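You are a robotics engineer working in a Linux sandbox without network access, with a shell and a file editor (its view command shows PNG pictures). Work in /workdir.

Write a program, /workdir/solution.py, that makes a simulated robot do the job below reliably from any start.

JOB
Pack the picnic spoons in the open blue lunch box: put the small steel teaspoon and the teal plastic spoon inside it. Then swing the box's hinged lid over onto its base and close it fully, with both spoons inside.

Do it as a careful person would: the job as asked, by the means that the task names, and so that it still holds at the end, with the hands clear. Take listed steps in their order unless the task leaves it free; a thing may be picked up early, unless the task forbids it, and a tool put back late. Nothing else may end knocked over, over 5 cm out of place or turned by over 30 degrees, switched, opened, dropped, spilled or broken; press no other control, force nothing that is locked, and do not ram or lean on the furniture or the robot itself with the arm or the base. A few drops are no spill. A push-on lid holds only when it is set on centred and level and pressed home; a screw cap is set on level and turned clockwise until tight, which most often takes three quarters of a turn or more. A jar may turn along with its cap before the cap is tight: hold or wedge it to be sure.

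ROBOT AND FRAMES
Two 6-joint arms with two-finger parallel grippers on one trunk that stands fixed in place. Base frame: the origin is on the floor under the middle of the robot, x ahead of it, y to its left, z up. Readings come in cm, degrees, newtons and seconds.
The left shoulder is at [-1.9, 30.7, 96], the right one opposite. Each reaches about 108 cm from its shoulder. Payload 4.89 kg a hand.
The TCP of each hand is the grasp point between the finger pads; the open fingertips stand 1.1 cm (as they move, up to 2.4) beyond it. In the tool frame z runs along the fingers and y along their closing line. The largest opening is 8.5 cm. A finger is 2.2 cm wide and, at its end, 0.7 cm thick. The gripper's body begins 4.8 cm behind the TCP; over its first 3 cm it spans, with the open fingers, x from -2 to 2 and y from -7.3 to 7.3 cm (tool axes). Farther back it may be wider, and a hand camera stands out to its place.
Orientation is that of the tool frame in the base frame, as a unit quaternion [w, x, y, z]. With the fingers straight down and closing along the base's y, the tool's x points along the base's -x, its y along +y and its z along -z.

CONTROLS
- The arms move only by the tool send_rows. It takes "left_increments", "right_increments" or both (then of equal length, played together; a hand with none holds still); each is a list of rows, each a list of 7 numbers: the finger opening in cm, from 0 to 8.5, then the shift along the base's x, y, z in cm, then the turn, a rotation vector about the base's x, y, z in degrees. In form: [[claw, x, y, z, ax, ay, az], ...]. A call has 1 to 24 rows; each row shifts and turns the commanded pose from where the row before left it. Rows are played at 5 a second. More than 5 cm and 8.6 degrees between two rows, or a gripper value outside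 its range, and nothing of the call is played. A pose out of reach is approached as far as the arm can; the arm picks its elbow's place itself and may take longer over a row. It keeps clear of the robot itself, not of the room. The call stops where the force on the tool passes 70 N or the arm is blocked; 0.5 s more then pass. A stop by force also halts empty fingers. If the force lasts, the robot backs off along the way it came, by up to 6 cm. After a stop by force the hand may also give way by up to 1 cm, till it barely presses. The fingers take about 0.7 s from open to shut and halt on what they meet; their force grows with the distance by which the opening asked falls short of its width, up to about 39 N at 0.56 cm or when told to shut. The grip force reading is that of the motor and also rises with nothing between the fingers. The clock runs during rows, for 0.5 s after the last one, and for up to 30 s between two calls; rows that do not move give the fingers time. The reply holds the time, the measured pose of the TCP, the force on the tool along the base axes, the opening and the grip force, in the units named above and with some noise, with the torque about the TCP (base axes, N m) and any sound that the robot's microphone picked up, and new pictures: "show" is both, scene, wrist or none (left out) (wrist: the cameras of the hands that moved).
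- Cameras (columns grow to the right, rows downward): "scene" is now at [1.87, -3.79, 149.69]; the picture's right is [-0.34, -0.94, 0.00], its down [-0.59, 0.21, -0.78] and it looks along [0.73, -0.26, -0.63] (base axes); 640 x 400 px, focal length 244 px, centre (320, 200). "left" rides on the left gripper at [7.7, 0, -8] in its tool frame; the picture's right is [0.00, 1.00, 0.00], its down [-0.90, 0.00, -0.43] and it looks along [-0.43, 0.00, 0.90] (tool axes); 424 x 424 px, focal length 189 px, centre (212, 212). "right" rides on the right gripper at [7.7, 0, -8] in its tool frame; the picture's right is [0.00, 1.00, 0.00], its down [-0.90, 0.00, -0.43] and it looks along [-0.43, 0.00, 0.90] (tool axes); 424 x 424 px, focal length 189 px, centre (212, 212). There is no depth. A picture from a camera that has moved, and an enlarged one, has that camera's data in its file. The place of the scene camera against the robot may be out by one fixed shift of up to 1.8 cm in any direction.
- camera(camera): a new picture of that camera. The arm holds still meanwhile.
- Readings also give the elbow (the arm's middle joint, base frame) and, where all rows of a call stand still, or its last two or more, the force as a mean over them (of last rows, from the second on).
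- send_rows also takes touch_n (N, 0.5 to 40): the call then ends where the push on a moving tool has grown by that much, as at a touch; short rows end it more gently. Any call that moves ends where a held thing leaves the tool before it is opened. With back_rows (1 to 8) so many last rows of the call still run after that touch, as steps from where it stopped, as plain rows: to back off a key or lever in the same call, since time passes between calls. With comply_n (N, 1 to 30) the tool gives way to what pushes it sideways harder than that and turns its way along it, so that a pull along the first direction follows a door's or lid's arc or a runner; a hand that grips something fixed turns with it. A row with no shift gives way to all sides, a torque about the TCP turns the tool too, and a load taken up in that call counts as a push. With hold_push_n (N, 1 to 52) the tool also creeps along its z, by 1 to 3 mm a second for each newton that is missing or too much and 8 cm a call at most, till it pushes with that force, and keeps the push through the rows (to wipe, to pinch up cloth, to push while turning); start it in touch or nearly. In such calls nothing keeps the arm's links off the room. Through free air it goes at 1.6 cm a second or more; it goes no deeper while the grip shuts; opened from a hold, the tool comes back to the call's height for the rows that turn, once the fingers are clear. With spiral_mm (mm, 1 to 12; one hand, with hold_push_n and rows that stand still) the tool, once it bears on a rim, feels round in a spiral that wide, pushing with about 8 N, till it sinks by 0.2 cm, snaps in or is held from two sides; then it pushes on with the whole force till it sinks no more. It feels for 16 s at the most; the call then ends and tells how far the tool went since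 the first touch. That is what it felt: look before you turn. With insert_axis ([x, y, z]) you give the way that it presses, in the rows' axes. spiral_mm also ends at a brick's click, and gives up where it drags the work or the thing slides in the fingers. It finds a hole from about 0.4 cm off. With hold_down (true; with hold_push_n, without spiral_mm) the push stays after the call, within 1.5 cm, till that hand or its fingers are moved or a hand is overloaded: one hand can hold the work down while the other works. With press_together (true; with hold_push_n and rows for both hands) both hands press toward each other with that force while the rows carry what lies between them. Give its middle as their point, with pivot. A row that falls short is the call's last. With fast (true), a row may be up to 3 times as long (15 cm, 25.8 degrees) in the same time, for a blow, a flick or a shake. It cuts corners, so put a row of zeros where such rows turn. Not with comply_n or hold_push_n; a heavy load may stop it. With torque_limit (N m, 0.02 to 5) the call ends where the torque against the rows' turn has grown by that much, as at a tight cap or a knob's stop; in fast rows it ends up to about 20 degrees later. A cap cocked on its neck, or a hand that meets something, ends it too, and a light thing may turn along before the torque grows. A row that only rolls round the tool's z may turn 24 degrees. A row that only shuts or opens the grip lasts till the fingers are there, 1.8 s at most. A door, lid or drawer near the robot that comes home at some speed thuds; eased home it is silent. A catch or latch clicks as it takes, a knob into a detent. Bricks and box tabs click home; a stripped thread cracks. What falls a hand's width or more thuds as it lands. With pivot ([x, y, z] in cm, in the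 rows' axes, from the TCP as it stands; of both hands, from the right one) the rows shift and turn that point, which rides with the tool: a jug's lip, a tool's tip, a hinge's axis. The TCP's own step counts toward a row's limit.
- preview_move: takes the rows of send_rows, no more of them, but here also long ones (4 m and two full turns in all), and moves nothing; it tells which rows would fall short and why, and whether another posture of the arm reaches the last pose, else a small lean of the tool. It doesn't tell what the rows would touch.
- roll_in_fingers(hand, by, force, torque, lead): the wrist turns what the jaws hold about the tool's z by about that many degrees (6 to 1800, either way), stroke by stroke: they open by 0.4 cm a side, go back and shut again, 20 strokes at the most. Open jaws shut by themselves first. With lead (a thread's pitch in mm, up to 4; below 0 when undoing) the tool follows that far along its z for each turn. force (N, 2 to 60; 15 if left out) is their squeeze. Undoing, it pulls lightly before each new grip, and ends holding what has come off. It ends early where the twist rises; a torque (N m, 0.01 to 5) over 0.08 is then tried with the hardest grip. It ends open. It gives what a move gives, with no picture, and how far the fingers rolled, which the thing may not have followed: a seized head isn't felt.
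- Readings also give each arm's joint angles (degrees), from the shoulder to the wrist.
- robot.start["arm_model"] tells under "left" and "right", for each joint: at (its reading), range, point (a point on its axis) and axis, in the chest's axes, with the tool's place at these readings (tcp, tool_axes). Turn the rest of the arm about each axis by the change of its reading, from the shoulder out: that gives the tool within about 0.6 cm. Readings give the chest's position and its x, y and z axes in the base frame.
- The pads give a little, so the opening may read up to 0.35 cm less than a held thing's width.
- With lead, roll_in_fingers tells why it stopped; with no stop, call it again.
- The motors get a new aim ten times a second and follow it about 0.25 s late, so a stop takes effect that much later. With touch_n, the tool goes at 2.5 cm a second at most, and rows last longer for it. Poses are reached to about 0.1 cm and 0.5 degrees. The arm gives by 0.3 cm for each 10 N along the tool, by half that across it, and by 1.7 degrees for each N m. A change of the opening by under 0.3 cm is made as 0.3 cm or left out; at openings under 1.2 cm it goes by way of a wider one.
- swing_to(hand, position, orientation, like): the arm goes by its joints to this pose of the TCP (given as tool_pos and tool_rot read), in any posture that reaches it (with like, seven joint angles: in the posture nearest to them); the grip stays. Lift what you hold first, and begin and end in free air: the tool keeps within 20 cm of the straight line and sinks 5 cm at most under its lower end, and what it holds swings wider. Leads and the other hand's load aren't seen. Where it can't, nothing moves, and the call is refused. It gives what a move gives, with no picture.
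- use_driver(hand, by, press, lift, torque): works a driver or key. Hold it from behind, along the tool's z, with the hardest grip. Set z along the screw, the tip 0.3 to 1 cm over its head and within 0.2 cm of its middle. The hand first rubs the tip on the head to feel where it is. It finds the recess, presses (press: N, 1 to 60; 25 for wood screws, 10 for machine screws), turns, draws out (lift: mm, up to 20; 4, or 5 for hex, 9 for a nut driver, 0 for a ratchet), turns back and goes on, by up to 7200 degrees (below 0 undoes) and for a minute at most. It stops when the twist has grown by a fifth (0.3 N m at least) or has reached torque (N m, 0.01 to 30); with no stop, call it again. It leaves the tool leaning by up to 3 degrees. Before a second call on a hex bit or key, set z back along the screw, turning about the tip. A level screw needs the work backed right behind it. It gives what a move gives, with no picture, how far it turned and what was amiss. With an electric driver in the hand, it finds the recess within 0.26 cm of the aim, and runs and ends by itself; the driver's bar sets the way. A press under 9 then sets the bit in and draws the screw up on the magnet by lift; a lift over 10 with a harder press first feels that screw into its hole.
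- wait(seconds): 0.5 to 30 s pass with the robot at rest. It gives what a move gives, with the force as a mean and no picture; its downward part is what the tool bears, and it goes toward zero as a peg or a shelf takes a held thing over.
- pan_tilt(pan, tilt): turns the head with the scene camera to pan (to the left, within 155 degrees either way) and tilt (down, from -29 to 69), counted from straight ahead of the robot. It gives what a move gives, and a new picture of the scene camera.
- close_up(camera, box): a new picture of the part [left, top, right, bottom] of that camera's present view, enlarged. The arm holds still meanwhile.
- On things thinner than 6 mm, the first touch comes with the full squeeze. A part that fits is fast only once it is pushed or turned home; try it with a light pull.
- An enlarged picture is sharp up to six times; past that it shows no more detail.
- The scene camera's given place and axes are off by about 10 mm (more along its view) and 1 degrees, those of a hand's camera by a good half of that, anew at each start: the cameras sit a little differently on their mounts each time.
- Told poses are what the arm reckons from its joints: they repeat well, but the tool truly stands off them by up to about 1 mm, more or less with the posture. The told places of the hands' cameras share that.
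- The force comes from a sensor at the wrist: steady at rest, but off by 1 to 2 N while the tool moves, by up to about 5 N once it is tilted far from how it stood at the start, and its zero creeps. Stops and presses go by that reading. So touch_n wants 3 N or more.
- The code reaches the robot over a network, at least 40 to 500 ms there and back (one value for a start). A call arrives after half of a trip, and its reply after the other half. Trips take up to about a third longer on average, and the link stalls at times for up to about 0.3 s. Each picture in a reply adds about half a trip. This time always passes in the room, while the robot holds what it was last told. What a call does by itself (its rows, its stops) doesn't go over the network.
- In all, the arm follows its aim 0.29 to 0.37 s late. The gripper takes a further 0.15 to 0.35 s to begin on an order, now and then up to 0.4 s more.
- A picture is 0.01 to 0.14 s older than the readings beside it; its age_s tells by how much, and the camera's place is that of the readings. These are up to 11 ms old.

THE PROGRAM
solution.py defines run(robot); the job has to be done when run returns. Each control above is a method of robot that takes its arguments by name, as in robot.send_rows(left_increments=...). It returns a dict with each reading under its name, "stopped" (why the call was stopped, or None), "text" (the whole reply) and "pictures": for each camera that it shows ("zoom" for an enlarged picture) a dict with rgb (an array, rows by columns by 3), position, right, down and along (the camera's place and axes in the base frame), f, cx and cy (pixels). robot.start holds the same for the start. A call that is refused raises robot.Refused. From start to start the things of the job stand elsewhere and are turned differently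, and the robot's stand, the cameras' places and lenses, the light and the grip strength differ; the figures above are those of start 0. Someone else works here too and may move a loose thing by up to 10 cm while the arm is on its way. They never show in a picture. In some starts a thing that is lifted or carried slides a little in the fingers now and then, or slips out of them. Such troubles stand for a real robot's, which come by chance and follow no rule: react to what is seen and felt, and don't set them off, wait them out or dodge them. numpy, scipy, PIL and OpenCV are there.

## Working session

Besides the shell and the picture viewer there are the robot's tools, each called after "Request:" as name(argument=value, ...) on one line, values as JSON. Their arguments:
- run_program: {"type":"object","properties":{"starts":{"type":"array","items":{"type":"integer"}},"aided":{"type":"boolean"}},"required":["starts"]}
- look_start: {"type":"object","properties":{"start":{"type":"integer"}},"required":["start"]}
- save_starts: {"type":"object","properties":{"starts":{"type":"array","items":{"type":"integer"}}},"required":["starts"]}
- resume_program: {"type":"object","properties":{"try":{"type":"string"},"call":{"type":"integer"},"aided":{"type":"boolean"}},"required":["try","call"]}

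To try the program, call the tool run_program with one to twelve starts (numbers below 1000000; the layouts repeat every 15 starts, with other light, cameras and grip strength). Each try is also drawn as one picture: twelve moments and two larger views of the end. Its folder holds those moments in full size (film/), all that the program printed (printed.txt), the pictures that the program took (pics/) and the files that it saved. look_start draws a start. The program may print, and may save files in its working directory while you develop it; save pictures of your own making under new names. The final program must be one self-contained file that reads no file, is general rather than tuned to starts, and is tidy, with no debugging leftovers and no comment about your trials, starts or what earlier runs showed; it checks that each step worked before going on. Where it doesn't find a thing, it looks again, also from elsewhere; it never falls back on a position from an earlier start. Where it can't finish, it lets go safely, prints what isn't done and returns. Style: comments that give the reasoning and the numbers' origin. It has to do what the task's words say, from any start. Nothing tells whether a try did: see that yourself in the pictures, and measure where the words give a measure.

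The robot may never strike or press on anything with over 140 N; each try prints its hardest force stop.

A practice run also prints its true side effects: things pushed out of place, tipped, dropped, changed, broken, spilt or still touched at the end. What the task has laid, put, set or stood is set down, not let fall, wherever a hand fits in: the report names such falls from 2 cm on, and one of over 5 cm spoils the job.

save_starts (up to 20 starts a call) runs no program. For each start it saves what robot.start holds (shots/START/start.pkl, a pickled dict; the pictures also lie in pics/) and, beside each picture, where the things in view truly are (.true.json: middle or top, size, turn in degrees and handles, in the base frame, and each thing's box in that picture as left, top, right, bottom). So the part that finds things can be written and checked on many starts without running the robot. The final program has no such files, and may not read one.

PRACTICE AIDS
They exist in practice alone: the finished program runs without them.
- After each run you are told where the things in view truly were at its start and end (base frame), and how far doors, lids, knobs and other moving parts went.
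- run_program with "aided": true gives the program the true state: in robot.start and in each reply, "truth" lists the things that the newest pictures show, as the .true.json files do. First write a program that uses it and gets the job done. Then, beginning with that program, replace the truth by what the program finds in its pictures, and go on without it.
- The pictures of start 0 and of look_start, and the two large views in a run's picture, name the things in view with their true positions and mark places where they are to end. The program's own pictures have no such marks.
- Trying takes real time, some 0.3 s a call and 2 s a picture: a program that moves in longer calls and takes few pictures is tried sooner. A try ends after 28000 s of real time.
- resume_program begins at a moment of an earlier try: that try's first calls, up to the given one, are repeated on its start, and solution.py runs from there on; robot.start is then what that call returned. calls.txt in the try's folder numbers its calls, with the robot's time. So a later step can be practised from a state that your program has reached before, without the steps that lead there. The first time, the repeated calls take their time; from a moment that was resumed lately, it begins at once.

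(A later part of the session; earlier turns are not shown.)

```bash
cd /workdir/dev; cat p5_job.py
```

```text
# ---------------------------------------------------------------- the job

GOOD_OVERLAP = 0.85     # a right fit of the box gives over 0.9, a wrong one under 0.8
# Scores of a spoon's match. From afar it gets over 0.5, from close by mostly over 0.7; the shadow
# round a plate may get 0.6. In the box or on its rim nothing else gets 0.4.
FAIR_SCORE, GOOD_SCORE, SURE_SCORE = 0.4, 0.52, 0.68
USUAL_WAY = 60.0        # what getting into the box costs if nothing is in the way
RELAY_COST = 20.0       # a second grasp is worth sparing this many degrees of lean
HARD_PICK = 50.0        # the cost of 30 degrees of pitch; from here on a pinch is unsure
CARRY_STEP = 2.5        # cm a row; a spoon that slips at this speed flies on for about 1 cm
PRESS_LIMIT = 55.0      # a catch takes up to 40 N at its tab, so up to 50 N just behind it


class Job:
    def __init__(self, robot):
        self.arms = Arms(robot)
        self.room = None
        self.plan = None
        self.height_doubt = 10.0    # cm; shrinks once the counter is seen, and again once touched
        self.spoons = {}            # where each loose spoon was last seen or lost
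        self.demand = {STEEL: SURE_SCORE, TEAL: SURE_SCORE}
        self.random = np.random.default_rng(0)
        self.views = []
        self.packed = set()
        self.held = None            # the Grasp, while a spoon is in the fingers
        self.regrasps = 0
        self.shut = False
        self.worker = "right"

    # ---- moving

    def balls(self, hand):
        if self.held and self.held.hand == hand:
            return self.held.balls()
        return hand_balls(self.arms.gap[hand])

    def spoon_in_hand(self):
        """Centres and radii of the balls that cover the held spoon."""
        pose, balls = self.arms.pose(self.held.hand), self.held.spoon_balls()
        return pose[:3] + balls[:, :3] @ rotation_of(pose).T, balls[:, 3]

    def travel(self, hand, goal):
        """Move through free air to the pose, with the other hand parked."""
        if hand != self.worker:
            self.route_to(self.worker, PARKED[self.worker])
            self.worker = hand
        self.route_to(hand, goal)

    def route_to(self, hand, goal):
        grasp = self.held if self.held and self.held.hand == hand else None
        for _ in range(3):
            start = self.arms.pose(hand)
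            if stride(start, goal) < 0.4:
                return
            if start[2] < self.room.height + 4:     # a stop has left the fingers among the spoons
                self.arms.follow(hand, [backed_off(start, 2), backed_off(start, 3)], step=1.0)
                start = self.arms.pose(hand)
            cost, way = self.plan.route(hand, start, goal, self.balls(hand), grasp)
            if not np.isfinite(cost):
                raise Setback(f"the {hand} hand has no clear way")
            self.arms.follow(hand, way[1:], step=CARRY_STEP if grasp else 4.0)
            if grasp:
                self.check_hold()
        if np.linalg.norm(goal[:3] - self.arms.pose(hand)[:3]) > 1:
            raise Setback(f"the {hand} hand did not get to its place")

    def check_hold(self):
        """Either handle keeps the fingers at least 0.45 cm apart."""
        hand, kind = self.held.hand, self.held.kind
        if self.arms.opening(hand) < 0.25 or "left the tool" in str(self.arms.reading["stopped"]):
            self.note_lost()
            self.held = None
            raise Setback(f"the {kind.name} slipped out of the fingers")

    def seat(self):
        """How the spoon sits in the fingers: their opening, and the pixels of the hand's picture
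        that have its colour. Steel has none of its own, but it tends to roll rather than tip, and
        that shows in the opening."""
        hand = self.held.hand
        view, (centres, radii) = self.arms.look(hand), self.spoon_in_hand()
        outline = is_teal(view.rgb) & view.discs(centres, radii + 1.0) & (self.held.kind is TEAL)
        return self.arms.opening(hand), ndimage.binary_fill_holes(outline)

    def check_seat(self, gap, outline):
        """A spoon that has slid in the fingers may hang low enough to catch the box's rim."""
        gap_now, outline_now = self.seat()
        change = (outline ^ outline_now).sum() / max((outline | outline_now).sum(), 1)
        if (abs(gap_now - gap) > 0.25 or change > 0.2) and self.regrasps < 4:
            self.regrasps += 1
            raise Setback(f"the {self.held.kind.name} has slid in the fingers")

    def note_lost(self):
        """The held spoon is to be looked for under the hand; no score marks that as a guess."""
        below = self.room.lying_at(self.arms.pose(self.held.hand)[:3])
        self.spoons[self.held.kind] = Spoon(self.held.kind, below, 0.0)

    # ---- looking

    def look(self, hand):
        """A new view from the hand, without the spoon in the fingers."""
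        view = self.arms.look(hand)
        self.views.append(view)
        if self.held:
            centres, radii = self.spoon_in_hand()
            view.hide(centres, radii + 0.5)
        if self.room:
            refit_edge(view, self.room)
        return view

    def go_and_see(self, hands, points, ranges, near=None, whole_box=False):
        """Bring whichever of the hands does it best to look at the points, and name that hand."""
        options = [(*self.plan.viewpoint(hand, points, ranges,
                                         self.arms.pose(hand) if near is None else near,
                                         self.balls(hand), self.arms.gap[hand], whole_box), hand)
                   for hand in hands]
        cost, pose, hand = min(options, key=lambda option: option[0])
        if not np.isfinite(cost):
            raise Setback("no hand can look there")
        self.travel(hand, pose)
        return hand

    def furnish(self, views, box):
        """Set the room up from wide views, with the counter at the box's foot. True if done."""
        edge = find_front_edge(views, box.origin[2])
        if edge:
            self.room = Room(*edge, box.origin[2], box, find_bottle(views, box.origin[2]))
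            self.plan = Planner(self.room, self.spoons)
        return bool(edge)

    def survey(self):
        """Find counter, box and bottle from the parking places, or from others near them."""
        for hand in HANDS:
            self.arms.follow(hand, [PARKED[hand]])
            self.arms.calibrate(hand)
            self.arms.grip(hand, 0.0)
        for change in ([0, 0, 0, 0, 0, 0], [0, 0, 4, 0, 10, 0], [0, 0, 4, 0, -14, 0]):
            for hand in HANDS:
                self.arms.follow(hand, [PARKED[hand] + change])
            views = [self.look(hand) for hand in HANDS]
            box, overlap = find_box(views, USUAL_COUNTER_HEIGHT, self.height_doubt)
            if overlap > GOOD_OVERLAP - 0.1 and self.furnish(views, box):
                # The box's size in a nearer view gives the counter's height better.
                self.height_doubt = 1.5
                self.attempt(self.view_box, HANDS, [LID_OPEN])
                self.furnish(views, self.room.box)
                return
        raise CannotFinish("the open lunch box was not found on the counter")

    def refit_box(self, views, lids):
        """Take the box's place from these views if they show enough of it. True if they do."""
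        known = self.room.box
        for lid in lids:
            box, overlap = find_box(views, self.room.height, self.height_doubt, lid, known)
            if overlap > GOOD_OVERLAP and sum(len(outline_of(box, view)) for view in views) > 30:
                if box.lid < 20:    # a shut box looks the same from the front and from behind
                    box.yaw = known.yaw + wrap(2 * (box.yaw - known.yaw)) / 2
                self.room.box = box
                return True
        return False

    def view_box(self, hands, lids):
        """Find the box from above, from elsewhere if need be."""
        for ranges in ((36, 42), (48, 55)):
            points = self.room.box.shells()[:, ::7].reshape(-1, 3)
            hand = self.go_and_see(hands, points, ranges, whole_box=True)
            if self.refit_box([self.look(hand)], lids):
                return
        self.travel(hand, PARKED[hand])
        if not self.refit_box([self.look(hand) for hand in HANDS], lids):
            raise CannotFinish("the lunch box is lost from sight or has fallen over")

    def approach_box(self, plan, lids):
        """Go to the first of the poses that plan() gives with a hand. Return both once the box is
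        seen to stand where the plan has it; else find it and plan anew."""
        confirmed = False
        for _ in range(4):
            hand, poses = plan()
            self.travel(hand, poses[0])
            box = self.room.box
            if confirmed or all(outline_holds(box, self.look(eye)) for eye in HANDS):
                return hand, poses
            if self.held:       # it may be the spoon that has caught the rim: get it off upward
                self.held.hang = LOOSE_HANG
                self.arms.rise(hand, 4)
            self.view_box([hand], lids)
            confirmed = np.linalg.norm(self.room.box.shells() - box.shells(), axis=-1).max() < 1.5
        raise Setback("the box keeps moving")

    def counter_point(self, y):
        """The middle of the counter's free strip at this distance to the left."""
        room = self.room
        point = room.edge + 18 * room.inward + (y - room.edge[1]) * np.cross(UP, room.inward)
        return np.append(point[:2], room.height + SPOON_MID_HEIGHT)

    def believed(self, spoon, demand):
        return spoon.score > (FAIR_SCORE if self.room.at_box(spoon) else demand)

    def search(self, kind, not_at):
        """Sweep the counter for a spoon, then what the box may hide, noting the other spoon on the
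        way. What a view leaves out of its area is looked at next. No two sweeps are quite alike.
        After one in vain a weaker match will do."""
        squares = [(self.counter_point(y), 17) for y in (12, -12, 34, -36)]
        squares += [(self.room.box.place([x, y, SPOON_MID_HEIGHT]), 4)
                    for x, y in ((-15, 6), (-15, -6), (0, 16), (0, -16), (13, 0), (0, 0))]
        areas = [level_grid(middle, half, half).reshape(-1, 3)
                 + 2 * heading(self.random.uniform(0, 360)) for middle, half in squares]
        while areas:
            points = areas.pop(0)
            try:
                view = self.look(self.go_and_see(HANDS, points, (30, 37, 45)))
            except Setback:
                continue
            seen, middle = view.sees(points), points.mean(0)
            half = np.abs(points - middle).max()
            if seen.any() and not seen.all():
                areas.insert(0, points[~seen])
            for sought in set(self.unpacked()) - set(self.spoons):
                spoon = find_spoon(view, sought, middle, half + 11, self.room, not_at)
                if self.believed(spoon, FAIR_SCORE):
                    self.spoons[sought] = spoon
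            if kind in self.spoons:
                return
        self.demand[kind] = GOOD_SCORE
        raise Setback(f"the {kind.name} was not found")

    def take_stock(self):
        """Look into the box and note which spoons lie wholly on its floor."""
        for _ in range(3):
            before = self.room.box
            floor = level_grid(np.zeros(3), 1, 1).reshape(-1, 3) * [3.5, 7.5, 0] + 1.2 * UP
            hand = self.go_and_see(HANDS, before.place(floor), (26, 32))
            view = self.look(hand)
            if not self.refit_box([view], [LID_OPEN]):
                self.view_box(HANDS, [LID_OPEN])
            elif np.linalg.norm(self.room.box.origin - before.origin) < 3:
                break
        box, self.packed = self.room.box, set()
        for kind in (STEEL, TEAL):
            spoon = find_spoon(view, kind, box.origin, 11, self.room)
            if self.believed(spoon, GOOD_SCORE):
                self.spoons[kind] = spoon
                if not spoon.on_rim and box.over_floor(spoon.ends()).all():
                    self.packed.add(kind)
                    del self.spoons[kind]

    # ---- the spoons

    def unpacked(self):
        return [kind for kind in (STEEL, TEAL) if kind not in self.packed]

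    def bare_counter(self, spoon):
        """Spots on the counter between the spoon and the box, and a function that tells how much
        bare counter there is around points, were the spoon away. It is bare where two thirds of
        the views so far show grey; blue has no vote, as the lid may be in the way."""
        cell, halfway = 0.5, (spoon.middle + self.room.box.origin) / 2
        grid = level_grid(self.counter_point(halfway[1]), 36, cell)
        bare = sum((seen & ~is_blue(rgb)) * np.where(is_grey(rgb), 1, -2)
                   for rgb, seen in (view.from_above(grid) for view in self.views)) > 0
        for lying in (spoon, *self.spoons.values()):
            away = np.linalg.norm(grid[:, :, None] - lying.spine(), axis=-1).min(-1)
            bare[away < (2.5 if lying.score else 7.0)] = lying.kind is spoon.kind
        spare = cell * ndimage.distance_transform_edt(np.pad(bare & self.room.on_counter(grid), 1))
        return (grid[::5, ::5].reshape(-1, 3),
                lambda points: sample(spare, 1 + (points - grid[0, 0])[..., 1::-1] / cell))

    def choose_move(self, spoon):
        """Straight into the box, unless that costs far more than a pick and a usual way there."""
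        move = self.plan.safest(spoon, self.plan.into_box(spoon))
        if cost_of(move) > self.plan.pick_cost(spoon) + USUAL_WAY + RELAY_COST:
            relayed = self.plan.relay(spoon, *self.bare_counter(spoon))
            if cost_of(relayed) + RELAY_COST < cost_of(move):
                return relayed
        if move is None:
            raise Setback(f"no hand can take the {spoon.kind.name} where it lies")
        return move

    def slide(self, spoon):
        """Draw the spoon to a better place under a fingertip. False if there is no way to."""
        plan = self.plan.slide(spoon, self.bare_counter(spoon)[1])
        if plan is None:
            return False
        arms, (hand, at, pose, shift) = self.arms, plan
        self.plan.tried[spoon.kind, at] += 1
        arms.grip(hand, 0.0)
        self.travel(hand, backed_off(pose, APPROACH))
        arms.follow(hand, [backed_off(pose, 2)], step=2.0)
        if arms.feel_down(hand, 3.0 + self.height_doubt):
            # The pad grips better than the counter. A spoon rocks down by about 2 mm under it,
            # so 4 mm more leave a push of 6 to 13 N.
            arms.rise(hand, -0.4)
            arms.follow(hand, [shifted(arms.pose(hand), shift)], step=0.6)
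            self.spoons[spoon.kind] = replace(spoon, middle=spoon.middle + shift / 2, score=0.0)
        pose = arms.pose(hand)
        arms.follow(hand, [backed_off(pose, 2), backed_off(pose, CLEAR_HEIGHT)], step=2.0)
        return True

    def close_in(self, kind):
        """Find the spoon and look at it from close above, until two looks agree."""
        not_at = []
        for _ in range(10):
            if kind not in self.spoons:
                self.search(kind, not_at)
            guess = self.spoons.pop(kind)
            # Best is the camera that is about to be there anyway.
            hands, near = HANDS, None
            for move in self.plan.into_box(guess)[:1]:
                hands = [move.grasp.hand]
                near = backed_off(move.grasp.pose(guess, move.pick_roll, PICK_GAP), APPROACH)
            hand = self.go_and_see(hands, guess.along(np.linspace(-8, 8, 5)),
                                   (22, 27) if guess.score else (32,), near)
            view = self.look(hand)
            spoon = find_spoon(view, kind, guess.middle, 13, self.room, not_at)
            agree = (guess.score and np.linalg.norm(spoon.middle - guess.middle) < 2
                     and abs(wrap(spoon.yaw - guess.yaw)) < 15)
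            if self.believed(spoon, self.demand[kind] if agree else FAIR_SCORE):
                self.spoons[kind] = spoon
                if agree:
                    self.note_neighbour(view, spoon)
                    return spoon
            elif guess.score:
                not_at.append(guess.middle)
        raise Setback(f"the {kind.name} was not found")

    def note_neighbour(self, view, spoon):
        for kind in set(self.unpacked()) - {spoon.kind}:
            neighbour = find_spoon(view, kind, spoon.middle, 13, self.room)
            if self.believed(neighbour, GOOD_SCORE):
                self.spoons[kind] = neighbour

    def pick(self, move, spoon):
        arms, hand = self.arms, move.grasp.hand
        pose = move.grasp.pose(spoon, move.pick_roll, PICK_GAP)
        arms.grip(hand, PICK_GAP)
        self.travel(hand, backed_off(pose, APPROACH))
        arms.follow(hand, [backed_off(pose, 2)], step=2.0)
        # The fingers feel for the ground, but under a leaning spoon there is only air.
        touched = arms.feel_down(hand, 2.0 if spoon.on_rim else 2.7 + self.height_doubt)
        error = arms.pose(hand)[2] - pose[2]
        if error < self.height_doubt + 0.4 and (touched or spoon.on_rim):
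            # Upright pads slide freely 1.5 mm off the ground and still cover the handle. Rolled
            # ones shut along a slope, so they are set down lightly to end as low as can be.
            arms.rise(hand, 0.15 - 2.0 * np.sin(np.radians(min(abs(move.pick_roll), 8))))
            arms.grip(hand, 0.0)
        if not 0.3 < arms.opening(hand) < 1.6 or arms.gap[hand]:
            # Unless the fingers shut on nothing, they met something or rolled the handle onto its
            # edge: the next pinch had better be elsewhere along it.
            self.plan.tried[spoon.kind, move.grasp.at] += arms.opening(hand) > 0.08
            arms.rise(hand, 0.5)
            arms.grip(hand, PICK_GAP)
            arms.follow(hand, [backed_off(pose, 2), backed_off(pose, APPROACH)], step=2.0)
            raise Setback(f"the fingers missed the {move.grasp.kind.name}")
        self.held = move.grasp
        if self.height_doubt > 0.3 and not spoon.on_rim:
            self.room.height += error
            self.height_doubt = 0.3
            move.way[:, 2] += error

    def carry(self, move):
        """Lift the spoon and take it along its way, checking its seat before it climbs."""
        seat = self.seat()
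        climb = max(int(np.argmax(move.way[:, 2] > move.way[0, 2] + 1)), 1)
        for poses, step in zip(np.split(move.way, [1, climb]), (1.0, CARRY_STEP, CARRY_STEP)):
            if len(poses):
                if poses[0, 2] > move.way[0, 2] + 1:
                    self.check_seat(*seat)
                self.arms.follow(move.grasp.hand, poses, step)
                self.check_hold()

    def release(self):
        """Open just clear of the ground, which a leaning finger would else dig into, and rise."""
        hand, self.held = self.held.hand, None
        self.arms.rise(hand, 0.3)
        self.arms.grip(hand, RELEASE_GAP)
        self.arms.rise(hand, CLEAR_HEIGHT, step=1.0)

    def set_down(self, pose):
        """Lower the spoon until it lies at the pose, and let go."""
        arms, hand = self.arms, self.held.hand
        start = arms.pose(hand)[2]
        arms.feel_down(hand, start - pose[2] + 0.8)
        self.check_hold()
        if arms.pose(hand)[2] - pose[2] > 1.5:
            arms.rise(hand, start + 1.5 - arms.pose(hand)[2], step=1.0)
            self.check_hold()
            raise Setback(f"the {self.held.kind.name} met something on the way down")
        self.release()

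    def put_down(self, place, roll):
        if not place.on_rim:
            place = replace(place, middle=self.room.lying_at(place.middle))
        self.travel(self.held.hand, self.plan.hovering(self.held, place, roll))
        self.set_down(self.held.pose(place, roll, HELD_GAP))
        self.spoons[place.kind] = place

    def put_in_box(self, planned):
        """Set the spoon down in its lane, once the box is seen to be under it."""
        def over_lane():
            grasp = self.held
            place = min(self.plan.lanes(grasp.kind), key=lambda p: abs(wrap(p.yaw - planned.yaw)))
            cost, roll = self.plan.placing(grasp, place)
            if not np.isfinite(cost):
                raise Setback("the hand does not fit into the box like this")
            return grasp.hand, [self.plan.hovering(grasp, place, roll),
                                grasp.pose(place, roll, HELD_GAP)]

        _, (_, pose) = self.approach_box(over_lane, [LID_OPEN])
        self.set_down(pose)
        self.spoons[planned.kind] = Spoon(planned.kind, self.room.lying_at(pose[:3]), 0.0)

    def pack(self, kind):
        """One go at getting this spoon into the box, by way of the counter if that is better.
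        After a setback it goes back to where it lay, but off the edge, for a fresh grasp."""
        for _ in range(3):
            spoon = self.close_in(kind)
            if not spoon.on_rim and self.plan.pick_cost(spoon) > HARD_PICK and self.slide(spoon):
                continue
            move = self.choose_move(spoon)
            try:
                self.pick(move, spoon)
                self.carry(move)
                if self.room.at_box(move.place):
                    return self.put_in_box(move.place)
                self.put_down(move.place, move.place_roll)
            except Setback:
                self.plan.tried[move.grasp.style()] += 1
                if self.held:
                    self.held.hang = LOOSE_HANG
                    inward = max(4 - self.room.depth(spoon.middle), 0) * self.room.inward
                    self.put_down(replace(spoon, middle=spoon.middle + inward), move.pick_roll)
                raise

    # ---- the lid

    def swing_lid(self):
        hand, poses = self.approach_box(self.plan.lid_swing, [LID_OPEN])
        self.arms.follow(hand, poses[1:], step=1.0)
        self.arms.rise(hand, 5)

    def press_lid(self):
        """Press behind the catch in small steps until it takes. True if the lid is home."""
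        arms = self.arms
        hand, (_, pose) = self.approach_box(
            lambda: self.plan.lid_press({hand: arms.pose(hand) for hand in HANDS}), [0.0])
        pose[2] += self.room.height - self.room.box.origin[2]
        clicks = arms.clicks
        # Unlatched, the lid rests on the catch, 0.55 cm higher here than when it is home.
        if not arms.feel_down(hand, 7.5) or arms.pose(hand)[2] - pose[2] > 1.3:
            arms.rise(hand, 6)
            return False
        resting, pressed = arms.pose(hand)[2], 0.0
        # The arm gives 0.3 cm for 10 N, so each step adds 10 N at most.
        while arms.lift_force(hand) < PRESS_LIMIT - 8 and pressed < 4 and not arms.clicks > clicks:
            arms.send(hand, [[0, 0, -0.3, 0, 0, 0], [0] * 6, [0] * 6])
            pressed += 0.3
        arms.send(hand, [[0, 0, -0.2, 0, 0, 0], [0] * 6, [0] * 6])
        arms.rise(hand, pressed + 1.0, step=0.5)
        # A lid that has not caught springs back: feel how high it now lies.
        arms.feel_down(hand, 2.5)
        lying = arms.pose(hand)[2]
        arms.rise(hand, 6)
        return resting - lying > 0.3 or lying - pose[2] < 0.25

    def shut_lid(self):
        for hand in HANDS:
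            self.arms.grip(hand, 0.0)
        if self.room.box.lid > 60:
            self.swing_lid()
        self.room.box = replace(self.room.box, lid=0.0)
        self.view_box([self.worker], [0.0, LID_OPEN, 45.0])
        if self.room.box.lid > 60 or not self.press_lid():
            raise Setback("the lid is not shut yet")
        self.shut = True

    # ---- all of it

    def attempt(self, step, *arguments):
        try:
            step(*arguments)
        except Setback as setback:
            print(f"Trying again: {setback}.")
            self.let_go()

    def work(self):
        self.survey()
        goes = {STEEL: 0, TEAL: 0}
        while self.unpacked():
            # Taking turns lets the other spoon make room for one that gives trouble.
            kind = min(self.unpacked(), key=goes.get)
            goes[kind] += 1
            if goes[kind] > 8:
                raise CannotFinish(f"the {kind.name} could not be got into the box")
            self.attempt(self.pack, kind)
            self.attempt(self.take_stock)
        for _ in range(4):
            self.attempt(self.shut_lid)
            if self.shut:
                return
        raise CannotFinish("the lid would not shut")

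    def let_go(self):
        """Set a spoon that is still held down on whatever is under it."""
        if self.held:
            hand = self.held.hand
            self.arms.feel_down(hand, self.arms.pose(hand)[2] - self.room.height)
            self.note_lost()
            self.release()

    def withdraw(self):
        if self.room:
            self.let_go()
            try:
                self.route_to(self.worker, PARKED[self.worker])
            except (CannotFinish, Setback):
                self.arms.rise(self.worker, 8)


def run(robot):
    job = Job(robot)
    for step in (job.work, job.withdraw):
        try:
            step()
        except Exception as trouble:    # whatever it is, the hands still let go and withdraw
            print(f"Stopped: {trouble}.")
    undone = [f"the {kind.name} is not in the box" for kind in job.unpacked()]
    undone += [] if job.shut else ["the lid is not shut"]
    print("Not done: " + "; ".join(undone) + "." if undone
          else "Done: both spoons are in the lunch box and its lid is latched.")
```

```bash
cd /workdir/dev; cat p0_head.py p1_things.py; cat t42.py; cat ed.py
```

```text
"""Pack two spoons into the blue lunch box and shut its lid.

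The hand cameras find the counter, the box and the spoons. Each spoon is pinched by its
handle, carried low and set down on the floor of the box. A fingertip then swings the lid
over and presses it home. Everything is looked at again just before it is touched, and each
step is checked before the next begins.

Units are cm, degrees and newtons, in the robot's base frame unless said otherwise.
"""
from collections import Counter
from dataclasses import dataclass, replace
from itertools import permutations, product

import cv2
import numpy as np
from scipy import ndimage, optimize, spatial, stats
from scipy.spatial.transform import Rotation

UP = np.array([0.0, 0.0, 1.0])
HANDS = ("left", "right")


class CannotFinish(Exception):
    """The job cannot go on; the message says why."""


class Setback(Exception):
    """A step did not work out; the job goes on from a fresh look."""


def heading(angle):
    """Level unit vector at this angle from the base's x."""
    return np.array([np.cos(np.radians(angle)), np.sin(np.radians(angle)), 0.0])


def unit(vectors):
    return vectors / np.linalg.norm(vectors, axis=-1, keepdims=True)


def angle_of(vector):
    return np.degrees(np.arctan2(vector[..., 1], vector[..., 0]))


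def wrap(angle):
    return (angle + 180) % 360 - 180


def turn(axis, angle):
    return Rotation.from_euler(axis, angle, degrees=True).as_matrix()


# ---------------------------------------------------------------- shapes of the things

# Lunch box, measured from its outline in calibrated pictures and by touch. In the box's own
# frame the origin is under its middle, x runs from the hinge to the catch, y along the hinge.
HINGE = np.array([-7.0, 0.0, 4.4])
RIM_HEIGHT = 4.3
FLOOR_HEIGHT = 0.4
FLOOR_HALF = np.array([5.5, 9.1])   # the flat part of the floor
LID_OPEN = 105.0                    # the lid leans on its stop at this angle
LID_THICK = 3.1
LID_CORNER = 13.3                   # from the hinge to where the lid's top rounds off


def rounded_ring(half_x, half_y, radius, z, middle_x=0.0):
    """Outline of a level rectangle with round corners. Its sides get points too, so that it is
    still drawn right where a part of it lies behind the camera."""
    angle = np.radians(np.concatenate([q + np.linspace(0, 90, 6) for q in (0, 90, 180, 270)]))
    side_x, side_y = np.repeat([1, -1, -1, 1], 6), np.repeat([1, 1, -1, -1], 6)
    ring = np.stack([middle_x + side_x * (half_x - radius) + radius * np.cos(angle),
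                     side_y * (half_y - radius) + radius * np.sin(angle), np.full(24, z)], 1)
    sides = [np.linspace(ring[end - 1], ring[end], 7)[1:-1] for end in (0, 6, 12, 18)]
    return np.vstack([ring, *sides])


# Both halves are convex, so a few rings give their outline from any side.
BASE_SHELL = np.vstack([rounded_ring(6.0, 9.5, 2.5, 0.0), rounded_ring(6.4, 9.9, 2.8, 0.5),
                        rounded_ring(6.9, 10.4, 2.5, RIM_HEIGHT)])
LID_SHELL = np.vstack([rounded_ring(6.9, 10.4, 2.5, 0.0, 7), rounded_ring(6.8, 10.3, 2.7, 2.1, 7),
                       rounded_ring(6.3, 9.8, 2.4, 2.7, 7)])


def past_rim(points):
    """How far points lie outside the rim, seen from above in the frame of the base or the lid."""
    corner = np.abs(points[..., :2]) - [4.3, 7.8]
    return np.linalg.norm(np.maximum(corner, 0), axis=-1) + np.minimum(corner.max(-1), 0) - 2.5


@dataclass
class Box:
    origin: np.ndarray
    yaw: float
    lid: float = LID_OPEN

    def place(self, points):
        """Box frame to base frame."""
        return np.asarray(points) @ turn("z", self.yaw).T + self.origin

    def local(self, points):
        return (points - self.origin) @ turn("z", self.yaw)

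    def on_lid(self, points):
        """Lid frame (origin on the hinge, axes as the box's when it is shut) to base frame."""
        return self.place(np.asarray(points) @ turn("y", -self.lid).T + HINGE)

    def shells(self):
        return np.stack([self.place(BASE_SHELL), self.on_lid(LID_SHELL)])

    def over_floor(self, points):
        """The walls slope, so the floor's rounded border is another centimetre wide."""
        return (np.abs(self.local(points)[..., :2]) < FLOOR_HALF + 1).all(-1)

    def distance(self, points):
        """How far points are from the walls of the base and from the hollow lid."""
        local = self.local(points)
        in_lid = (local - HINGE) @ turn("y", -self.lid) - [7, 0, 0]
        base = np.hypot(past_rim(local), np.maximum(local[..., 2] - RIM_HEIGHT, 0))
        wall, depth = past_rim(in_lid), in_lid[..., 2]
        lid_wall = np.hypot(wall, np.maximum(np.abs(depth - LID_THICK / 2) - LID_THICK / 2, 0))
        lid_top = np.hypot(np.maximum(wall, 0), depth - LID_THICK)
        return np.minimum(base, np.minimum(lid_wall, lid_top)) - 0.2    # the walls' thickness


@dataclass(frozen=True)
class SpoonKind:
    """Outline of a spoon from above, measured in close pictures."""
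    name: str
    length: float
    bowl_length: float
    bowl_width: float
    neck_width: float
    end_width: float

    def width(self, along):
        """At these distances from the middle toward the bowl."""
        half, neck = self.length / 2, self.length / 2 - self.bowl_length
        ahead = (2 * along - half - neck) / self.bowl_length
        return np.maximum(self.bowl_width * np.sqrt((1 - ahead ** 2).clip(0)),
                          np.interp(along, [-half, neck], [self.end_width, self.neck_width]))


STEEL = SpoonKind("steel teaspoon", 14.0, 4.6, 2.9, 0.45, 0.9)
TEAL = SpoonKind("teal spoon", 14.4, 5.0, 3.1, 0.6, 1.15)
SPOON_MID_HEIGHT = 0.7      # both stand about 1.4 cm tall where they lie


@dataclass
class Spoon:
    kind: SpoonKind
    middle: np.ndarray
    yaw: float              # from the handle toward the bowl
    score: float = 0.0
    on_rim: bool = False    # of the box; else it lies flat on the ground
    tilt: float = 0.0       # bowl down

    def laid(self, middle, way, **more):
        return replace(self, middle=middle, yaw=angle_of(way), tilt=-np.degrees(np.arcsin(way[2])),
                       **more)

    def axes(self):
        return turn("z", self.yaw) @ turn("y", self.tilt)

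    def along(self, distances):
        return self.middle + np.multiply.outer(distances, self.axes()[:, 0])

    def ends(self):
        return self.along([-self.kind.length / 2, self.kind.length / 2])

    def spine(self):
        return self.along(np.linspace(-6, 6, 7))


# The kitchen, measured from the counter's top and its front edge.
USUAL_COUNTER_HEIGHT = 90.0     # only the first guess: the pictures, then a touch, correct it
SHELF_FRONT, SHELF_UNDERSIDE = 36.5, 41.0
DISHES_FRONT, DISHES_HEIGHT = 36.5, 5.0
BACK_ROW = 45.5                 # the flask and the shelf's brackets begin this far back
BOTTLE_HEIGHT, BOTTLE_RADIUS = 21.0, 3.2


@dataclass
class Room:
    """What the arms have to keep clear of."""
    edge: np.ndarray
    inward: np.ndarray
    height: float
    box: Box
    bottle: np.ndarray = None

    def depth(self, points):
        """How far points lie behind the counter's front edge."""
        return (points - self.edge) @ self.inward

    def on_counter(self, points):
        """Over the counter's free strip; its edge is known to 0.6 cm."""
        return (self.depth(points) > 0.6) & (self.depth(points) < BACK_ROW)

    def at_box(self, spoon):
        return spoon.on_rim or self.box.over_floor(spoon.middle)

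    def lying_at(self, point):
        """Where the middle of a spoon is that lies flat here, in the box or outside it."""
        ground = self.height + FLOOR_HEIGHT * self.box.over_floor(point)
        return np.append(point[:2], ground + SPOON_MID_HEIGHT)

    def distance(self, points):
        """How far points are from the box, the shelf, the back row and the bottle."""
        depth, above = self.depth(points), points[..., 2] - self.height
        shelf = np.hypot(np.maximum(SHELF_FRONT - depth, 0), np.maximum(SHELF_UNDERSIDE - above, 0))
        nearest = np.minimum(np.minimum(shelf, BACK_ROW + 3 - depth), self.box.distance(points))
        if self.bottle is not None:
            off = points - self.bottle + BOTTLE_RADIUS / 2 * UP
            off[..., 2] = np.maximum(off[..., 2], 0)
            nearest = np.minimum(nearest, np.linalg.norm(off, axis=-1) - BOTTLE_RADIUS)
        return nearest


from t12 import *
for d in sorted(glob.glob('/workdir/runs/'+sys.argv[1])):
    D=[r for r in load_run(d) if r['held'] and r['step']=='carry']
    o=[]
    for a,b in zip(D,D[1:]):
        if b['n']-a['n']>5: continue
        M=[]
        for r in (a,b):
            v=view(r); m=S.is_teal(v.rgb)&v.open; m[:,:150]=0; m[:,280:]=0; M.append(S.ndimage.binary_fill_holes(m))
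        if M[0].sum()>500: o.append('%d %d %.2f'%(M[0].sum(),M[1].sum(),(M[0]^M[1]).sum()/(M[0]|M[1]).sum()))
    print(d[-8:],*o,sep=' | ')
# expected change of the handle's picture for a slide, camera on the handle's side
def mask(tilt,drop):
    import cv2
    s=np.linspace(0,5.7,20); w=np.interp(s,[-3.7,5.7],[.6,1.15])/2; z0=1.3+0.8*(s/5.7)**2; t=np.radians(tilt)
    x=s*np.cos(t)+(z0-1.3)*np.sin(t); z=1.3+drop-s*np.sin(t)+(z0-1.3)*np.cos(t)
    P=np.vstack([np.c_[x,w,z],np.c_[x,-w,z][::-1]]); L=(P-S.CAMERA_AT)@S.CAMERA_AXES.T
    m=np.zeros((424,424),np.uint8); cv2.fillPoly(m,[np.int32((212+189*L[:,:2]/L[:,2:])*16)],1,shift=4); m[219:]=0; return m>0
for t,d in ((12,0),(12,.35),(12,.7),(24,.7)):
    a,b=mask(0,0),mask(t,d); print(t,d,a.sum(),b.sum(),round((a^b).sum()/(a|b).sum(),2))
def sub(f,a,b,n=1):
    s=open(f).read(); assert s.count(a)>=1,(f,a)
    if n==1: assert s.count(a)==1,(f,a,s.count(a))
    open(f,'w').write(s.replace(a,b))
def between(f,a,b,new):
    s=open(f).read(); i=s.index(a); j=s.index(b,i); open(f,'w').write(s[:i]+new+s[j:])
P0,P1,P2,P3,P4,P5='p0_head.py','p1_things.py','p2_vision.py','p3_arm.py','p4_plan.py','p5_job.py'
```

```bash
cd /workdir/dev; cat p2_vision.py
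```

```text
# ---------------------------------------------------------------- seeing

def fingertip(gap):
    """How far the fingertips stand beyond the TCP. The fingers swing on 5.7 cm links, which
    gives the stated 1.1 cm when open and 2.4 cm when nearly shut."""
    return min(2.4, np.sqrt(5.7 ** 2 - (gap / 2 - 0.5) ** 2) - 3.2)


def sample(image, pixels):
    """Bilinear reading of an image at (column, row) places."""
    return ndimage.map_coordinates(image, [pixels[..., 1], pixels[..., 0]], order=1, mode="nearest")


def past_gripper(across, down, gap):
    """Whether a hand camera's ray, given by its tangents, misses the gripper. That fills a wedge
    at the foot of the picture; the bounds allow for the play of the camera's mount."""
    aside = np.abs(across) - 0.045 * gap
    return ((down < 0.04) | (aside > 0.16 + 0.3 * down)) & (down < 0.27 + 0.33 * aside)


class View:
    """A colour-balanced picture with its camera. gap is that of the fingers in the picture."""

    def __init__(self, picture, shift=0.0, gap=None):
        self.position = picture["position"] + shift
        self.axes = np.array([picture["right"], picture["down"], picture["along"]])
        self.focal = picture["f"]
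        self.centre = np.array([picture["cx"], picture["cy"]]) - 0.5
        # Counter, floor and walls are grey: their median colour is the camera's cast.
        rgb = cv2.GaussianBlur(picture["rgb"].astype(np.float32), (0, 0), 0.6)
        top = rgb.max(2)
        greyish = (top > 60) & (top - rgb.min(2) < 0.3 * top)
        self.rgb = rgb * (128 / np.median(rgb[greyish], 0) if greyish.sum() > 500 else 1)
        self.open = np.ones(top.shape, bool)
        if gap is not None:
            rows, columns = np.indices(top.shape)
            self.open = past_gripper((columns - self.centre[0]) / self.focal,
                                     (rows - self.centre[1]) / self.focal, gap)

    def discs(self, centres, radii):
        """The pixels that these balls cover."""
        cover = np.zeros(self.open.shape, np.uint8)
        depths = (centres - self.position) @ self.axes[2]
        for (x, y), radius, depth in zip(self.project(centres), radii, depths):
            if depth > radius:
                cv2.circle(cover, (int(x), int(y)), int(1.2 * self.focal * radius / depth), 1, -1)
        return cover > 0

    def cover(self, *shells):
        """The pixels that these convex bodies cover."""
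        cover = np.zeros(self.open.shape, np.uint8)
        for shell in shells:
            corners = np.round(self.project(shell)).astype(np.int32)
            cv2.fillConvexPoly(cover, cv2.convexHull(corners), 1)
        return cover > 0

    def hide(self, centres, radii):
        self.open &= ~self.discs(centres, radii)

    def project(self, points):
        local = (points - self.position) @ self.axes.T
        return self.centre + self.focal * local[..., :2] / np.maximum(local[..., 2:], 0.5)

    def at_height(self, pixels, z):
        """Where the rays through these pixels meet the level plane z."""
        flat = (np.asarray(pixels, float) - self.centre) / self.focal
        rays = flat @ self.axes[:2] + self.axes[2]
        return self.position + rays * (z - self.position[2]) / np.minimum(rays[..., 2:], -0.02)

    def sees(self, points):
        column, row = np.moveaxis(np.round(self.project(points)).astype(int), -1, 0)
        rows, columns = self.open.shape
        inside = (column > 1) & (column < columns - 2) & (row > 1) & (row < rows - 2)
        return inside & self.open[row.clip(0, rows - 1), column.clip(0, columns - 1)]

    def from_above(self, grid):
        """The picture redrawn on a grid of points, and where it shows anything."""
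        pixels = self.project(grid).astype(np.float32)
        rgb = cv2.remap(self.rgb.astype(np.float32), pixels, None, cv2.INTER_LINEAR,
                        borderMode=cv2.BORDER_REPLICATE)
        return rgb, self.sees(grid)


def level_grid(middle, half, cell):
    """Points of a level square; rows run along x and columns along y."""
    steps = np.arange(-round(half / cell), round(half / cell) + 1) * cell
    return middle + np.stack(np.meshgrid(steps, steps, [0.0], indexing="ij"), -1)[:, :, 0]


# Colour tests are ratios, so that shade and exposure drop out. Each threshold lies about
# half-way between grey and the thing's own colour.
def is_blue(rgb):
    return rgb[..., 2] - rgb[..., :2].max(-1) > 0.2 * rgb[..., 2] + 3


def is_teal(rgb):
    red, green, blue = np.moveaxis(rgb, -1, 0)
    return (green - red > 0.25 * green + 5) & (blue > 0.9 * green) & (blue < 1.4 * green)


def is_grey(rgb):
    return np.ptp(rgb, axis=-1) < 0.16 * rgb.max(-1) + 3


def is_green(rgb):
    return rgb[..., 1] - rgb[..., ::2].max(-1) > 0.12 * rgb[..., 1] + 2


def is_yellow(rgb):
    red, green, blue = np.moveaxis(rgb, -1, 0)
    return (green > 110) & (blue < 0.5 * green) & (red > green) & (red < 1.6 * green)


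def mount_error(picture, tcp, rotation, gap):
    """How far a hand camera sits from its told place, in tool axes.

    Each open pad is a block 2.2 cm wide, 0.7 cm thick and 3.75 cm long, with a light side
    toward the camera and a black inner face. The camera is shifted until the edges of both
    blocks fall on steps from dark to light."""
    tip, inner = fingertip(gap), gap / 2
    rear, outer = tip - 3.75, inner + 0.7
    edges = [((1.1, inner, rear), (1.1, inner, tip), (-0.25, 0, 0), (0, 0.15, 0)),
             ((-1.1, inner, rear), (-1.1, inner, tip - 0.3), (0.25, 0, 0), (-0.25, 0, 0)),
             ((-0.8, inner, tip), (0.9, inner, tip), (0, 0, -0.3), (0, 0, 0.3)),
             ((1.1, outer, rear), (1.1, outer, tip - 1.8), (0, 0.12, 0), (0, -0.12, 0)),
             ((1.1, inner, rear), (1.1, outer, rear), (0, 0, -0.12), (0, 0, 0.12))]
    pairs = np.concatenate([[np.linspace(a, b, 8) + dark, np.linspace(a, b, 8) + light]
                            for a, b, dark, light in edges], 1)
    pairs = np.concatenate([pairs, pairs * [1, -1, 1]], 1)
    view = View(picture)
    brightness = np.log(view.rgb.max(2) + 10)
    best = np.zeros(3)
    for span, count in ((1.8, 25), (0.2, 9)):
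        shifts = best + np.array(list(product(np.linspace(-span, span, count), repeat=3)))
        points = (pairs[:, None] - shifts[:, None]) @ rotation.T + tcp
        dark, light = sample(brightness, view.project(points))
        best = shifts[np.tanh(2 * (light - dark)).mean(1).argmax()]
    return best


def box_overlap(box, views):
    """Share of the drawn box and of the blue patches under it that the two have in common."""
    common = either = 0
    for view in views:
        drawn = view.cover(*box.shells()) & view.open
        hit = np.bincount(view.patches[drawn], minlength=len(view.patch_sizes))[1:]
        sizes = view.patch_sizes[1:]
        common += hit.sum()
        either += drawn.sum() + (sizes - hit)[hit > 0.2 * sizes].sum()
    return common / max(either, 1)


def outline_of(box, view):
    """Points of the box's visible outline, as weights on the corners of its two shells."""
    pixels = view.project(box.shells()).astype(np.float32)
    count, weights = pixels.shape[1], []
    for own in (0, 1):
        hull = cv2.convexHull(pixels[own], returnPoints=False)[:, 0] + own * count
        other = cv2.convexHull(pixels[1 - own])
        corners = pixels.reshape(-1, 2)
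        for a, b in zip(hull, np.roll(hull, 1)):
            steps = min(int(np.linalg.norm(corners[a] - corners[b]) / 5) + 1, 60)
            for t in np.arange(steps) / steps:
                x, y = corners[a] * (1 - t) + corners[b] * t
                if cv2.pointPolygonTest(other, (float(x), float(y)), True) < -2:
                    weights.append(np.zeros(2 * count))
                    weights[-1][[a, b]] = 1 - t, t
    weights = np.reshape(weights, (-1, 2 * count))
    points = weights @ box.shells().reshape(-1, 3)
    # The slot at the hinge is too narrow to count on as an edge.
    off_hinge = np.linalg.norm((box.local(points) - HINGE)[:, ::2], axis=1) > 1
    return weights[view.sees(points) & off_hinge]


def mark_blue(view):
    """Note in the view its blue patches, and each pixel's signed distance from their edge."""
    blue = ndimage.binary_fill_holes(is_blue(view.rgb))
    view.off_blue = np.where(blue, 0.5 - ndimage.distance_transform_edt(blue),
                             ndimage.distance_transform_edt(~blue) - 0.5)
    view.patches = ndimage.label(blue & view.open)[0]
    view.patch_sizes = np.bincount(view.patches.ravel())


def outline_holds(box, view):
    """Whether the view, for all that it shows of the box, has it in this place. Within a
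    centimetre, three quarters or more of its outline lie on the blue's edge."""
    mark_blue(view)
    points = outline_of(box, view) @ box.shells().reshape(-1, 3)
    cm_per_pixel = (points - view.position) @ view.axes[2] / view.focal
    off = sample(view.off_blue, view.project(points)) * cm_per_pixel
    return len(points) < 20 or np.mean(np.abs(off) < 1.0) > 0.7


def fit_box(box, views, height_doubt):
    """Move the box until its outline lies on the edge of the blue."""
    def build(x):
        return Box(x[:3].copy(), x[3], x[4])

    x = first = np.array([*box.origin, box.yaw, box.lid])
    for tolerance in (8, 3, 1):     # pixels; farther outliers are things in front or behind
        outlines = [outline_of(build(x), view) for view in views]

        def misfit(x):
            corners = build(x).shells().reshape(-1, 3)
            gaps = [sample(v.off_blue, v.project(w @ corners)) for v, w in zip(views, outlines)]
            gaps = np.concatenate(gaps) / tolerance
            return np.append(np.sign(gaps) * np.sqrt(np.log1p(gaps ** 2)),
                             [3 * (x[2] - first[2]) / height_doubt, 0.3 * (x[4] - first[4])])

        x = optimize.least_squares(misfit, x, x_scale=[1, 1, 1, 5, 5], max_nfev=15).x
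    return build(x)


def find_box(views, height, height_doubt, lid=LID_OPEN, expected=None):
    """The box in these views with its overlap, 1 being a perfect match."""
    for view in views:
        mark_blue(view)

    def best_fit(guesses):
        boxes = [fit_box(guess, views, height_doubt) for guess in guesses]
        return max(((box, box_overlap(box, views)) for box in boxes), key=lambda found: found[1],
                   default=(None, 0.0))

    if expected is not None:
        box, overlap = best_fit([replace(expected, lid=lid)])
        if overlap > 0.9:
            return box, overlap
    # Try every big blue patch in every turn. Cloth, funnel and bucket have other outlines.
    guesses = []
    for view in views:
        for patch in 1 + np.argsort(-view.patch_sizes[1:])[:3]:
            pixel = np.argwhere(view.patches == patch).mean(0)[::-1]
            for yaw in range(0, 360, 15):
                box = Box(np.array([0, 0, height]), yaw, lid)
                middle = box.shells().mean((0, 1))
                box.origin = box.origin + view.at_height(pixel, middle[2]) - middle
                guesses.append(box)
    guesses.sort(key=lambda box: -box_overlap(box, views))
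    return best_fit(guesses[:8])


def spoon_stencils(kind, yaw, cell):
    """Averaging kernels for a spoon's bowl, its handle and the bare ground on either side. The
    bowl's is a fifth too narrow, as a spoon may also rest rolled to one side."""
    grid = level_grid(np.zeros(3), kind.length / 2 + 1.6, cell)
    along, aside = grid @ heading(yaw), grid @ heading(yaw + 90)
    half, neck = kind.length / 2, kind.length / 2 - kind.bowl_length
    ahead = (along - (half + neck) / 2) * kind.bowl_width / kind.bowl_length
    off_bowl, off_core = (np.hypot(ahead, aside / share) - kind.bowl_width / 2
                          for share in (1, 0.8))
    width = np.interp(along, [-half, neck], [kind.end_width, kind.neck_width])
    off_handle = np.maximum(np.abs(aside) - width / 2, np.maximum(-half - along, along - neck))
    ground = np.clip(1 - np.abs(np.minimum(off_bowl, off_handle) - 1.0) / 0.6, 0, 1)
    parts = (np.clip(0.5 - off_core / cell, 0, 1), np.clip(0.5 - off_handle / cell, 0, 1),
             ground * (aside > 0), ground * (aside <= 0))
    return [(part / part.sum()).astype(np.float32) for part in parts]


def grown(mask, cells):
    return mask.any() & (ndimage.distance_transform_edt(~mask) <= cells)


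def around(image, mask, cell):
    """The median of the masked part over 5 cm, which is that of the ground and not of a spoon."""
    nearest = ndimage.distance_transform_edt(~mask, return_indices=True)[1]
    image = image[tuple(nearest)].clip(0, 255).astype(np.uint8)
    return cv2.medianBlur(image, int(2.5 / cell) * 2 + 1).astype(float)


def box_maps(view, box, grid):
    """Where on the grid the picture has the box, the slot at its hinge, and its flat floor."""
    base, lid = box.shells()
    floor = view.cover(box.place(rounded_ring(*FLOOR_HALF - 0.3, 2.0, FLOOR_HEIGHT)))
    floor &= view.cover(box.place(rounded_ring(6.3, 9.8, 2.3, RIM_HEIGHT))) & ~view.cover(lid)
    hinge = box.place(HINGE + np.outer(np.linspace(-11, 11, 45), [0, 1, 0]))
    return [sample(cover * 1.0, view.project(grid)) > 0.5
            for cover in (view.cover(base, lid), view.discs(hinge, [0.7] * len(hinge)), floor)]


def spoon_evidence(view, kind, grid, cell, room):
    """Three maps over the grid: how much each point is like this spoon's stuff and how little
    like bare ground, both from 0 to 1, and the logarithm of the counter's brightness. The edges
    of box and counter count neither for a spoon nor against one."""
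    rgb, seen = view.from_above(grid)
    surface, teal, shade = room.on_counter(grid), is_teal(rgb), np.zeros(seen.shape)
    evidence = clutter = teal
    if kind is STEEL:
        disc, off_teal = np.ones((round(0.2 / cell) * 2 + 1,) * 2), ~grown(teal, 0.4 / cell)
        drawn, slot, floor = box_maps(view, room.box, grid)
        tint = 255 * (rgb[..., 2] - rgb[..., :2].max(-1)) / (rgb[..., 2] + 20)
        blue = (tint > 25) & grown(drawn, 1.5 / cell)       # the box has over 50, the counter 0
        on_box = ~grown(~grown(blue, 2.5 / cell), 2.6 / cell) & ~grown(~drawn, 0.3 / cell)
        off_box = surface & ~grown(blue | on_box, 0.3 / cell)
        # Steel mirrors the room, so it is far darker or lighter than its ground and changes
        # sharply from point to point. The counter's own grain stays under 25 % and 10 %, that of
        # the box's floor under 12 %; the 10 added keep the noise in deep shade under that, too.
        light = rgb.mean(2).clip(0, 245) + 10
        counter = around(light, off_box & seen, cell).clip(10)
        apart = 3 * np.abs(light / counter - 1) - 0.75
        sharp = 8 * cv2.morphologyEx(light, cv2.MORPH_GRADIENT, disc) / counter - 0.75
        against_counter = np.maximum(apart, sharp).clip(0, 1) * (off_box & off_teal)
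        apart = 5 * np.abs(light / around(light, floor & off_teal & seen, cell).clip(10) - 1) - 0.6
        # The box's walls are lit unevenly; there steel shows only by lacking the blue.
        lacking = 2 - 2.5 * tint / around(tint, blue, cell).clip(25)
        against_box = np.maximum(lacking, apart * floor).clip(0, 1) * (on_box & ~slot & off_teal)
        # Its flanks, about 2 mm wide, mirror the box and are added. Colour beside it on the
        # counter means cloth or plates.
        evidence = np.maximum(cv2.dilate(against_box, disc), against_counter)
        clutter = np.maximum(against_box + against_counter,
                             0.8 * (off_box & off_teal & ~is_grey(rgb)))
        shade = np.log(counter)
    return np.float32([evidence * seen * surface, np.where(seen, clutter, 0.4) * surface, shade])


def match_spoon(view, guess, half, cell, turns, room, not_at=()):
    """The best match of a spoon's outline in the guess's plane: within half cm of it, and turned
    from it by one of these angles."""
    kind, offsets = guess.kind, level_grid(np.zeros(3), half + guess.kind.length / 2 + 1.6, cell)
    grid = guess.middle + offsets @ guess.axes().T
    allowed = room.on_counter(grid) & (np.abs(offsets).max(-1) <= half)
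    for place in not_at:
        allowed &= np.linalg.norm(grid - place, axis=-1) > 5
    best, outside = replace(guess, score=0.0), past_rim(room.box.local(grid)) > 0
    evidence, clutter, shade = spoon_evidence(view, kind, grid, cell, room)
    for angle in turns:
        bowl, handle, left, right = spoon_stencils(kind, angle, cell)
        bowl, handle, left, right, step = (
            cv2.filter2D(image, -1, stencil) for image, stencil in
            ((evidence, bowl), (evidence, handle), (clutter, left), (clutter, right),
             (shade, left - right)))
        # The geometric mean wants both parts, for a stain has no handle and a line no bowl.
        # A step in the counter's brightness from side to side marks the edge of something else.
        score = np.maximum(bowl, 0) ** 0.6 * np.maximum(handle, 0) ** 0.4
        score = allowed * (score - np.maximum(left, right) - outside * np.abs(step) / 2)
        peak = np.unravel_index(score.argmax(), score.shape)
        if score[peak] > best.score:
            best = guess.laid(grid[peak], guess.axes() @ heading(angle), score=score[peak])
    return best


def rim_poses(flat, line, crossings, room):
    """How a spoon that is seen along this line on the ground may rest on the rim at these points:
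    with an end on the ground, or on two walls. Its centre of mass, 0 to 2 cm ahead of the middle,
    must lie between the two. Steeper than 45 degrees it would slide."""
    half, poses = flat.kind.length / 2, []
    for rest, foot, low in product(crossings, map(room.lying_at, line), (half - 0.5, 0.5 - half)):
        if max(abs(low - 1) - 1, 5) < np.linalg.norm(foot - rest) < abs(low) + half:
            way = unit(foot - rest) * np.sign(low)
            poses.append(flat.laid(foot - low * way, way, on_rim=True))
    for a, b in permutations(crossings, 2):
        way = unit(b - a)
        poses += [flat.laid(a + shift * way, way, on_rim=True)
                  for shift in np.arange(max(np.linalg.norm(b - a) - half, -2), half, 0.3)
                  if shift < np.linalg.norm(b - a)]
    return poses


def in_space(flat, view, room):
    """The match on the ground as it is or, if the spoon is seen across the box's rim, that of its
    possible poses which is as wide, all along its line, as the picture shows it."""
    box, steps = room.box, np.arange(-70, 71) * 0.2
    line = flat.along(steps)
    at_rim = view.at_height(view.project(line), room.height + RIM_HEIGHT + 0.3)
    inside = past_rim(box.local(at_rim)) < 0
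    if box.over_floor(flat.ends()).all() or not inside[np.abs(steps) < 8].any():
        return flat
    grid = flat.middle + level_grid(np.zeros(3), 14, 0.2) @ flat.axes().T
    evidence = spoon_evidence(view, flat.kind, grid, 0.2, room)[0]
    widths = 0.2 * evidence[:, np.abs(steps) < 2].sum(1)
    # What also shows beside that strip is the wall's shadow, and tells nothing.
    weights = view.sees(line) * (1 - evidence[:, np.abs(np.abs(steps) - 2.4) < 0.5].max(1))
    # Behind a wall a spoon may meet the rim in the picture too, but doesn't show beyond it.
    if (widths[inside] > 0.5).sum() < 5:
        return flat
    own = np.linspace(-0.5, 0.5, 29) * flat.kind.length

    def misfit(spoon):
        points = spoon.along(own)
        larger = (view.position[2] - flat.middle[2]) / (view.position[2] - points[:, 2:])
        seen_at = (view.position + larger * (points - view.position) - flat.middle) @ flat.axes()
        order = seen_at[:, 0].argsort()
        drawn = flat.kind.width(own) * larger[:, 0] + 0.3       # blur widens it by 3 mm
        drawn = np.interp(steps, seen_at[order, 0], drawn[order], 0, 0)
        return np.abs(drawn - widths) @ weights

    poses = rim_poses(flat, line, at_rim[1:][np.diff(inside)], room)
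    poses += [flat] * int(past_rim(box.local(flat.ends())).max() < 0)
    return match_spoon(view, min(poses, key=misfit, default=flat), 0.8, 0.1, range(-4, 5), room)


def find_spoon(view, kind, near, half, room, not_at=()):
    """Search coarsely in all turns, then finely around the best match."""
    rough = match_spoon(view, Spoon(kind, room.lying_at(near), 0.0), half, 0.2, range(0, 360, 6),
                        room, not_at)
    if not rough.score:
        return rough
    rough.middle = room.lying_at(rough.middle)
    return in_space(match_spoon(view, rough, 0.8, 0.1, range(-5, 6), room), view, room)


def find_front_edge(views, height):
    """The counter's front edge as a point on it and the level direction toward the wall.
    It runs above the green cupboard, whose top the worktop's 4 cm hide."""
    points = []
    for view in views:
        green = ndimage.binary_opening(is_green(view.rgb) & view.open, iterations=2)
        for column in range(0, green.shape[1], 6):
            rows = np.flatnonzero(green[:-8, column])
            if len(rows) > 4 and view.open[rows[-1] + 6, column]:
                points.append(view.at_height([column, rows[-1] + 0.5], height - 4))
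    if len(points) < 20:
        return None
    slope, x = stats.theilslopes(*np.array(points).T[:2])[:2]
    return np.array([x, 0, height]), np.array([1, -slope, 0]) / np.hypot(1, slope)


def refit_edge(view, room):
    """Put the counter's edge right, which may be 1.5 cm out when found from afar. From above the
    counter it shows as a straight step in brightness. That must stand out from the grain along
    more than half of its length, and be longer than a spoon."""
    if room.depth(view.position) < -1:      # from in front, the worktop's face adds more lines
        return
    left = np.cross(UP, room.inward)
    foot = view.position - room.depth(view.position) * room.inward
    feet = np.append(foot[:2], room.height) + np.outer(np.arange(-25, 26) / 10, room.inward)
    ways = unit(left + np.outer(np.linspace(-0.04, 0.04, 17), room.inward))
    lines = feet[:, None, None] + np.arange(-30, 31)[:, None] * ways[:, None]
    light = np.log(view.rgb.mean(2) + 10)
    before, behind = (sample(light, view.project(lines + side * room.inward))
                      for side in (-0.15, 0.15))
    seen = view.sees(lines)
    lengths = (np.tanh(10 * np.abs(behind - before)) * seen).sum(-1)
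    best = np.unravel_index(lengths.argmax(), lengths.shape)
    if lengths[best] - np.median(lengths) > max(seen[best].sum() / 2, 16):
        room.edge, room.inward = feet[best[0]], np.cross(ways[best[1]], UP)


def find_bottle(views, height):
    """The top of the water bottle, the one tall thing near the box, by its yellow cap."""
    caps = []
    for view in views:
        patches, count = ndimage.label(is_yellow(view.rgb) & view.open)
        for patch in range(1, count + 1):
            pixels = np.argwhere(patches == patch)[:, ::-1]
            cap = view.at_height(pixels.mean(0), height + BOTTLE_HEIGHT)
            away = np.linalg.norm(cap - view.position)
            width = np.sqrt(len(pixels)) * away / view.focal
            if away < 90 and 1.2 < width < 5.5:     # the cap is 3.2 cm across
                caps.append((away, cap))
    return min(caps, key=lambda found: found[0])[1] if caps else None
```

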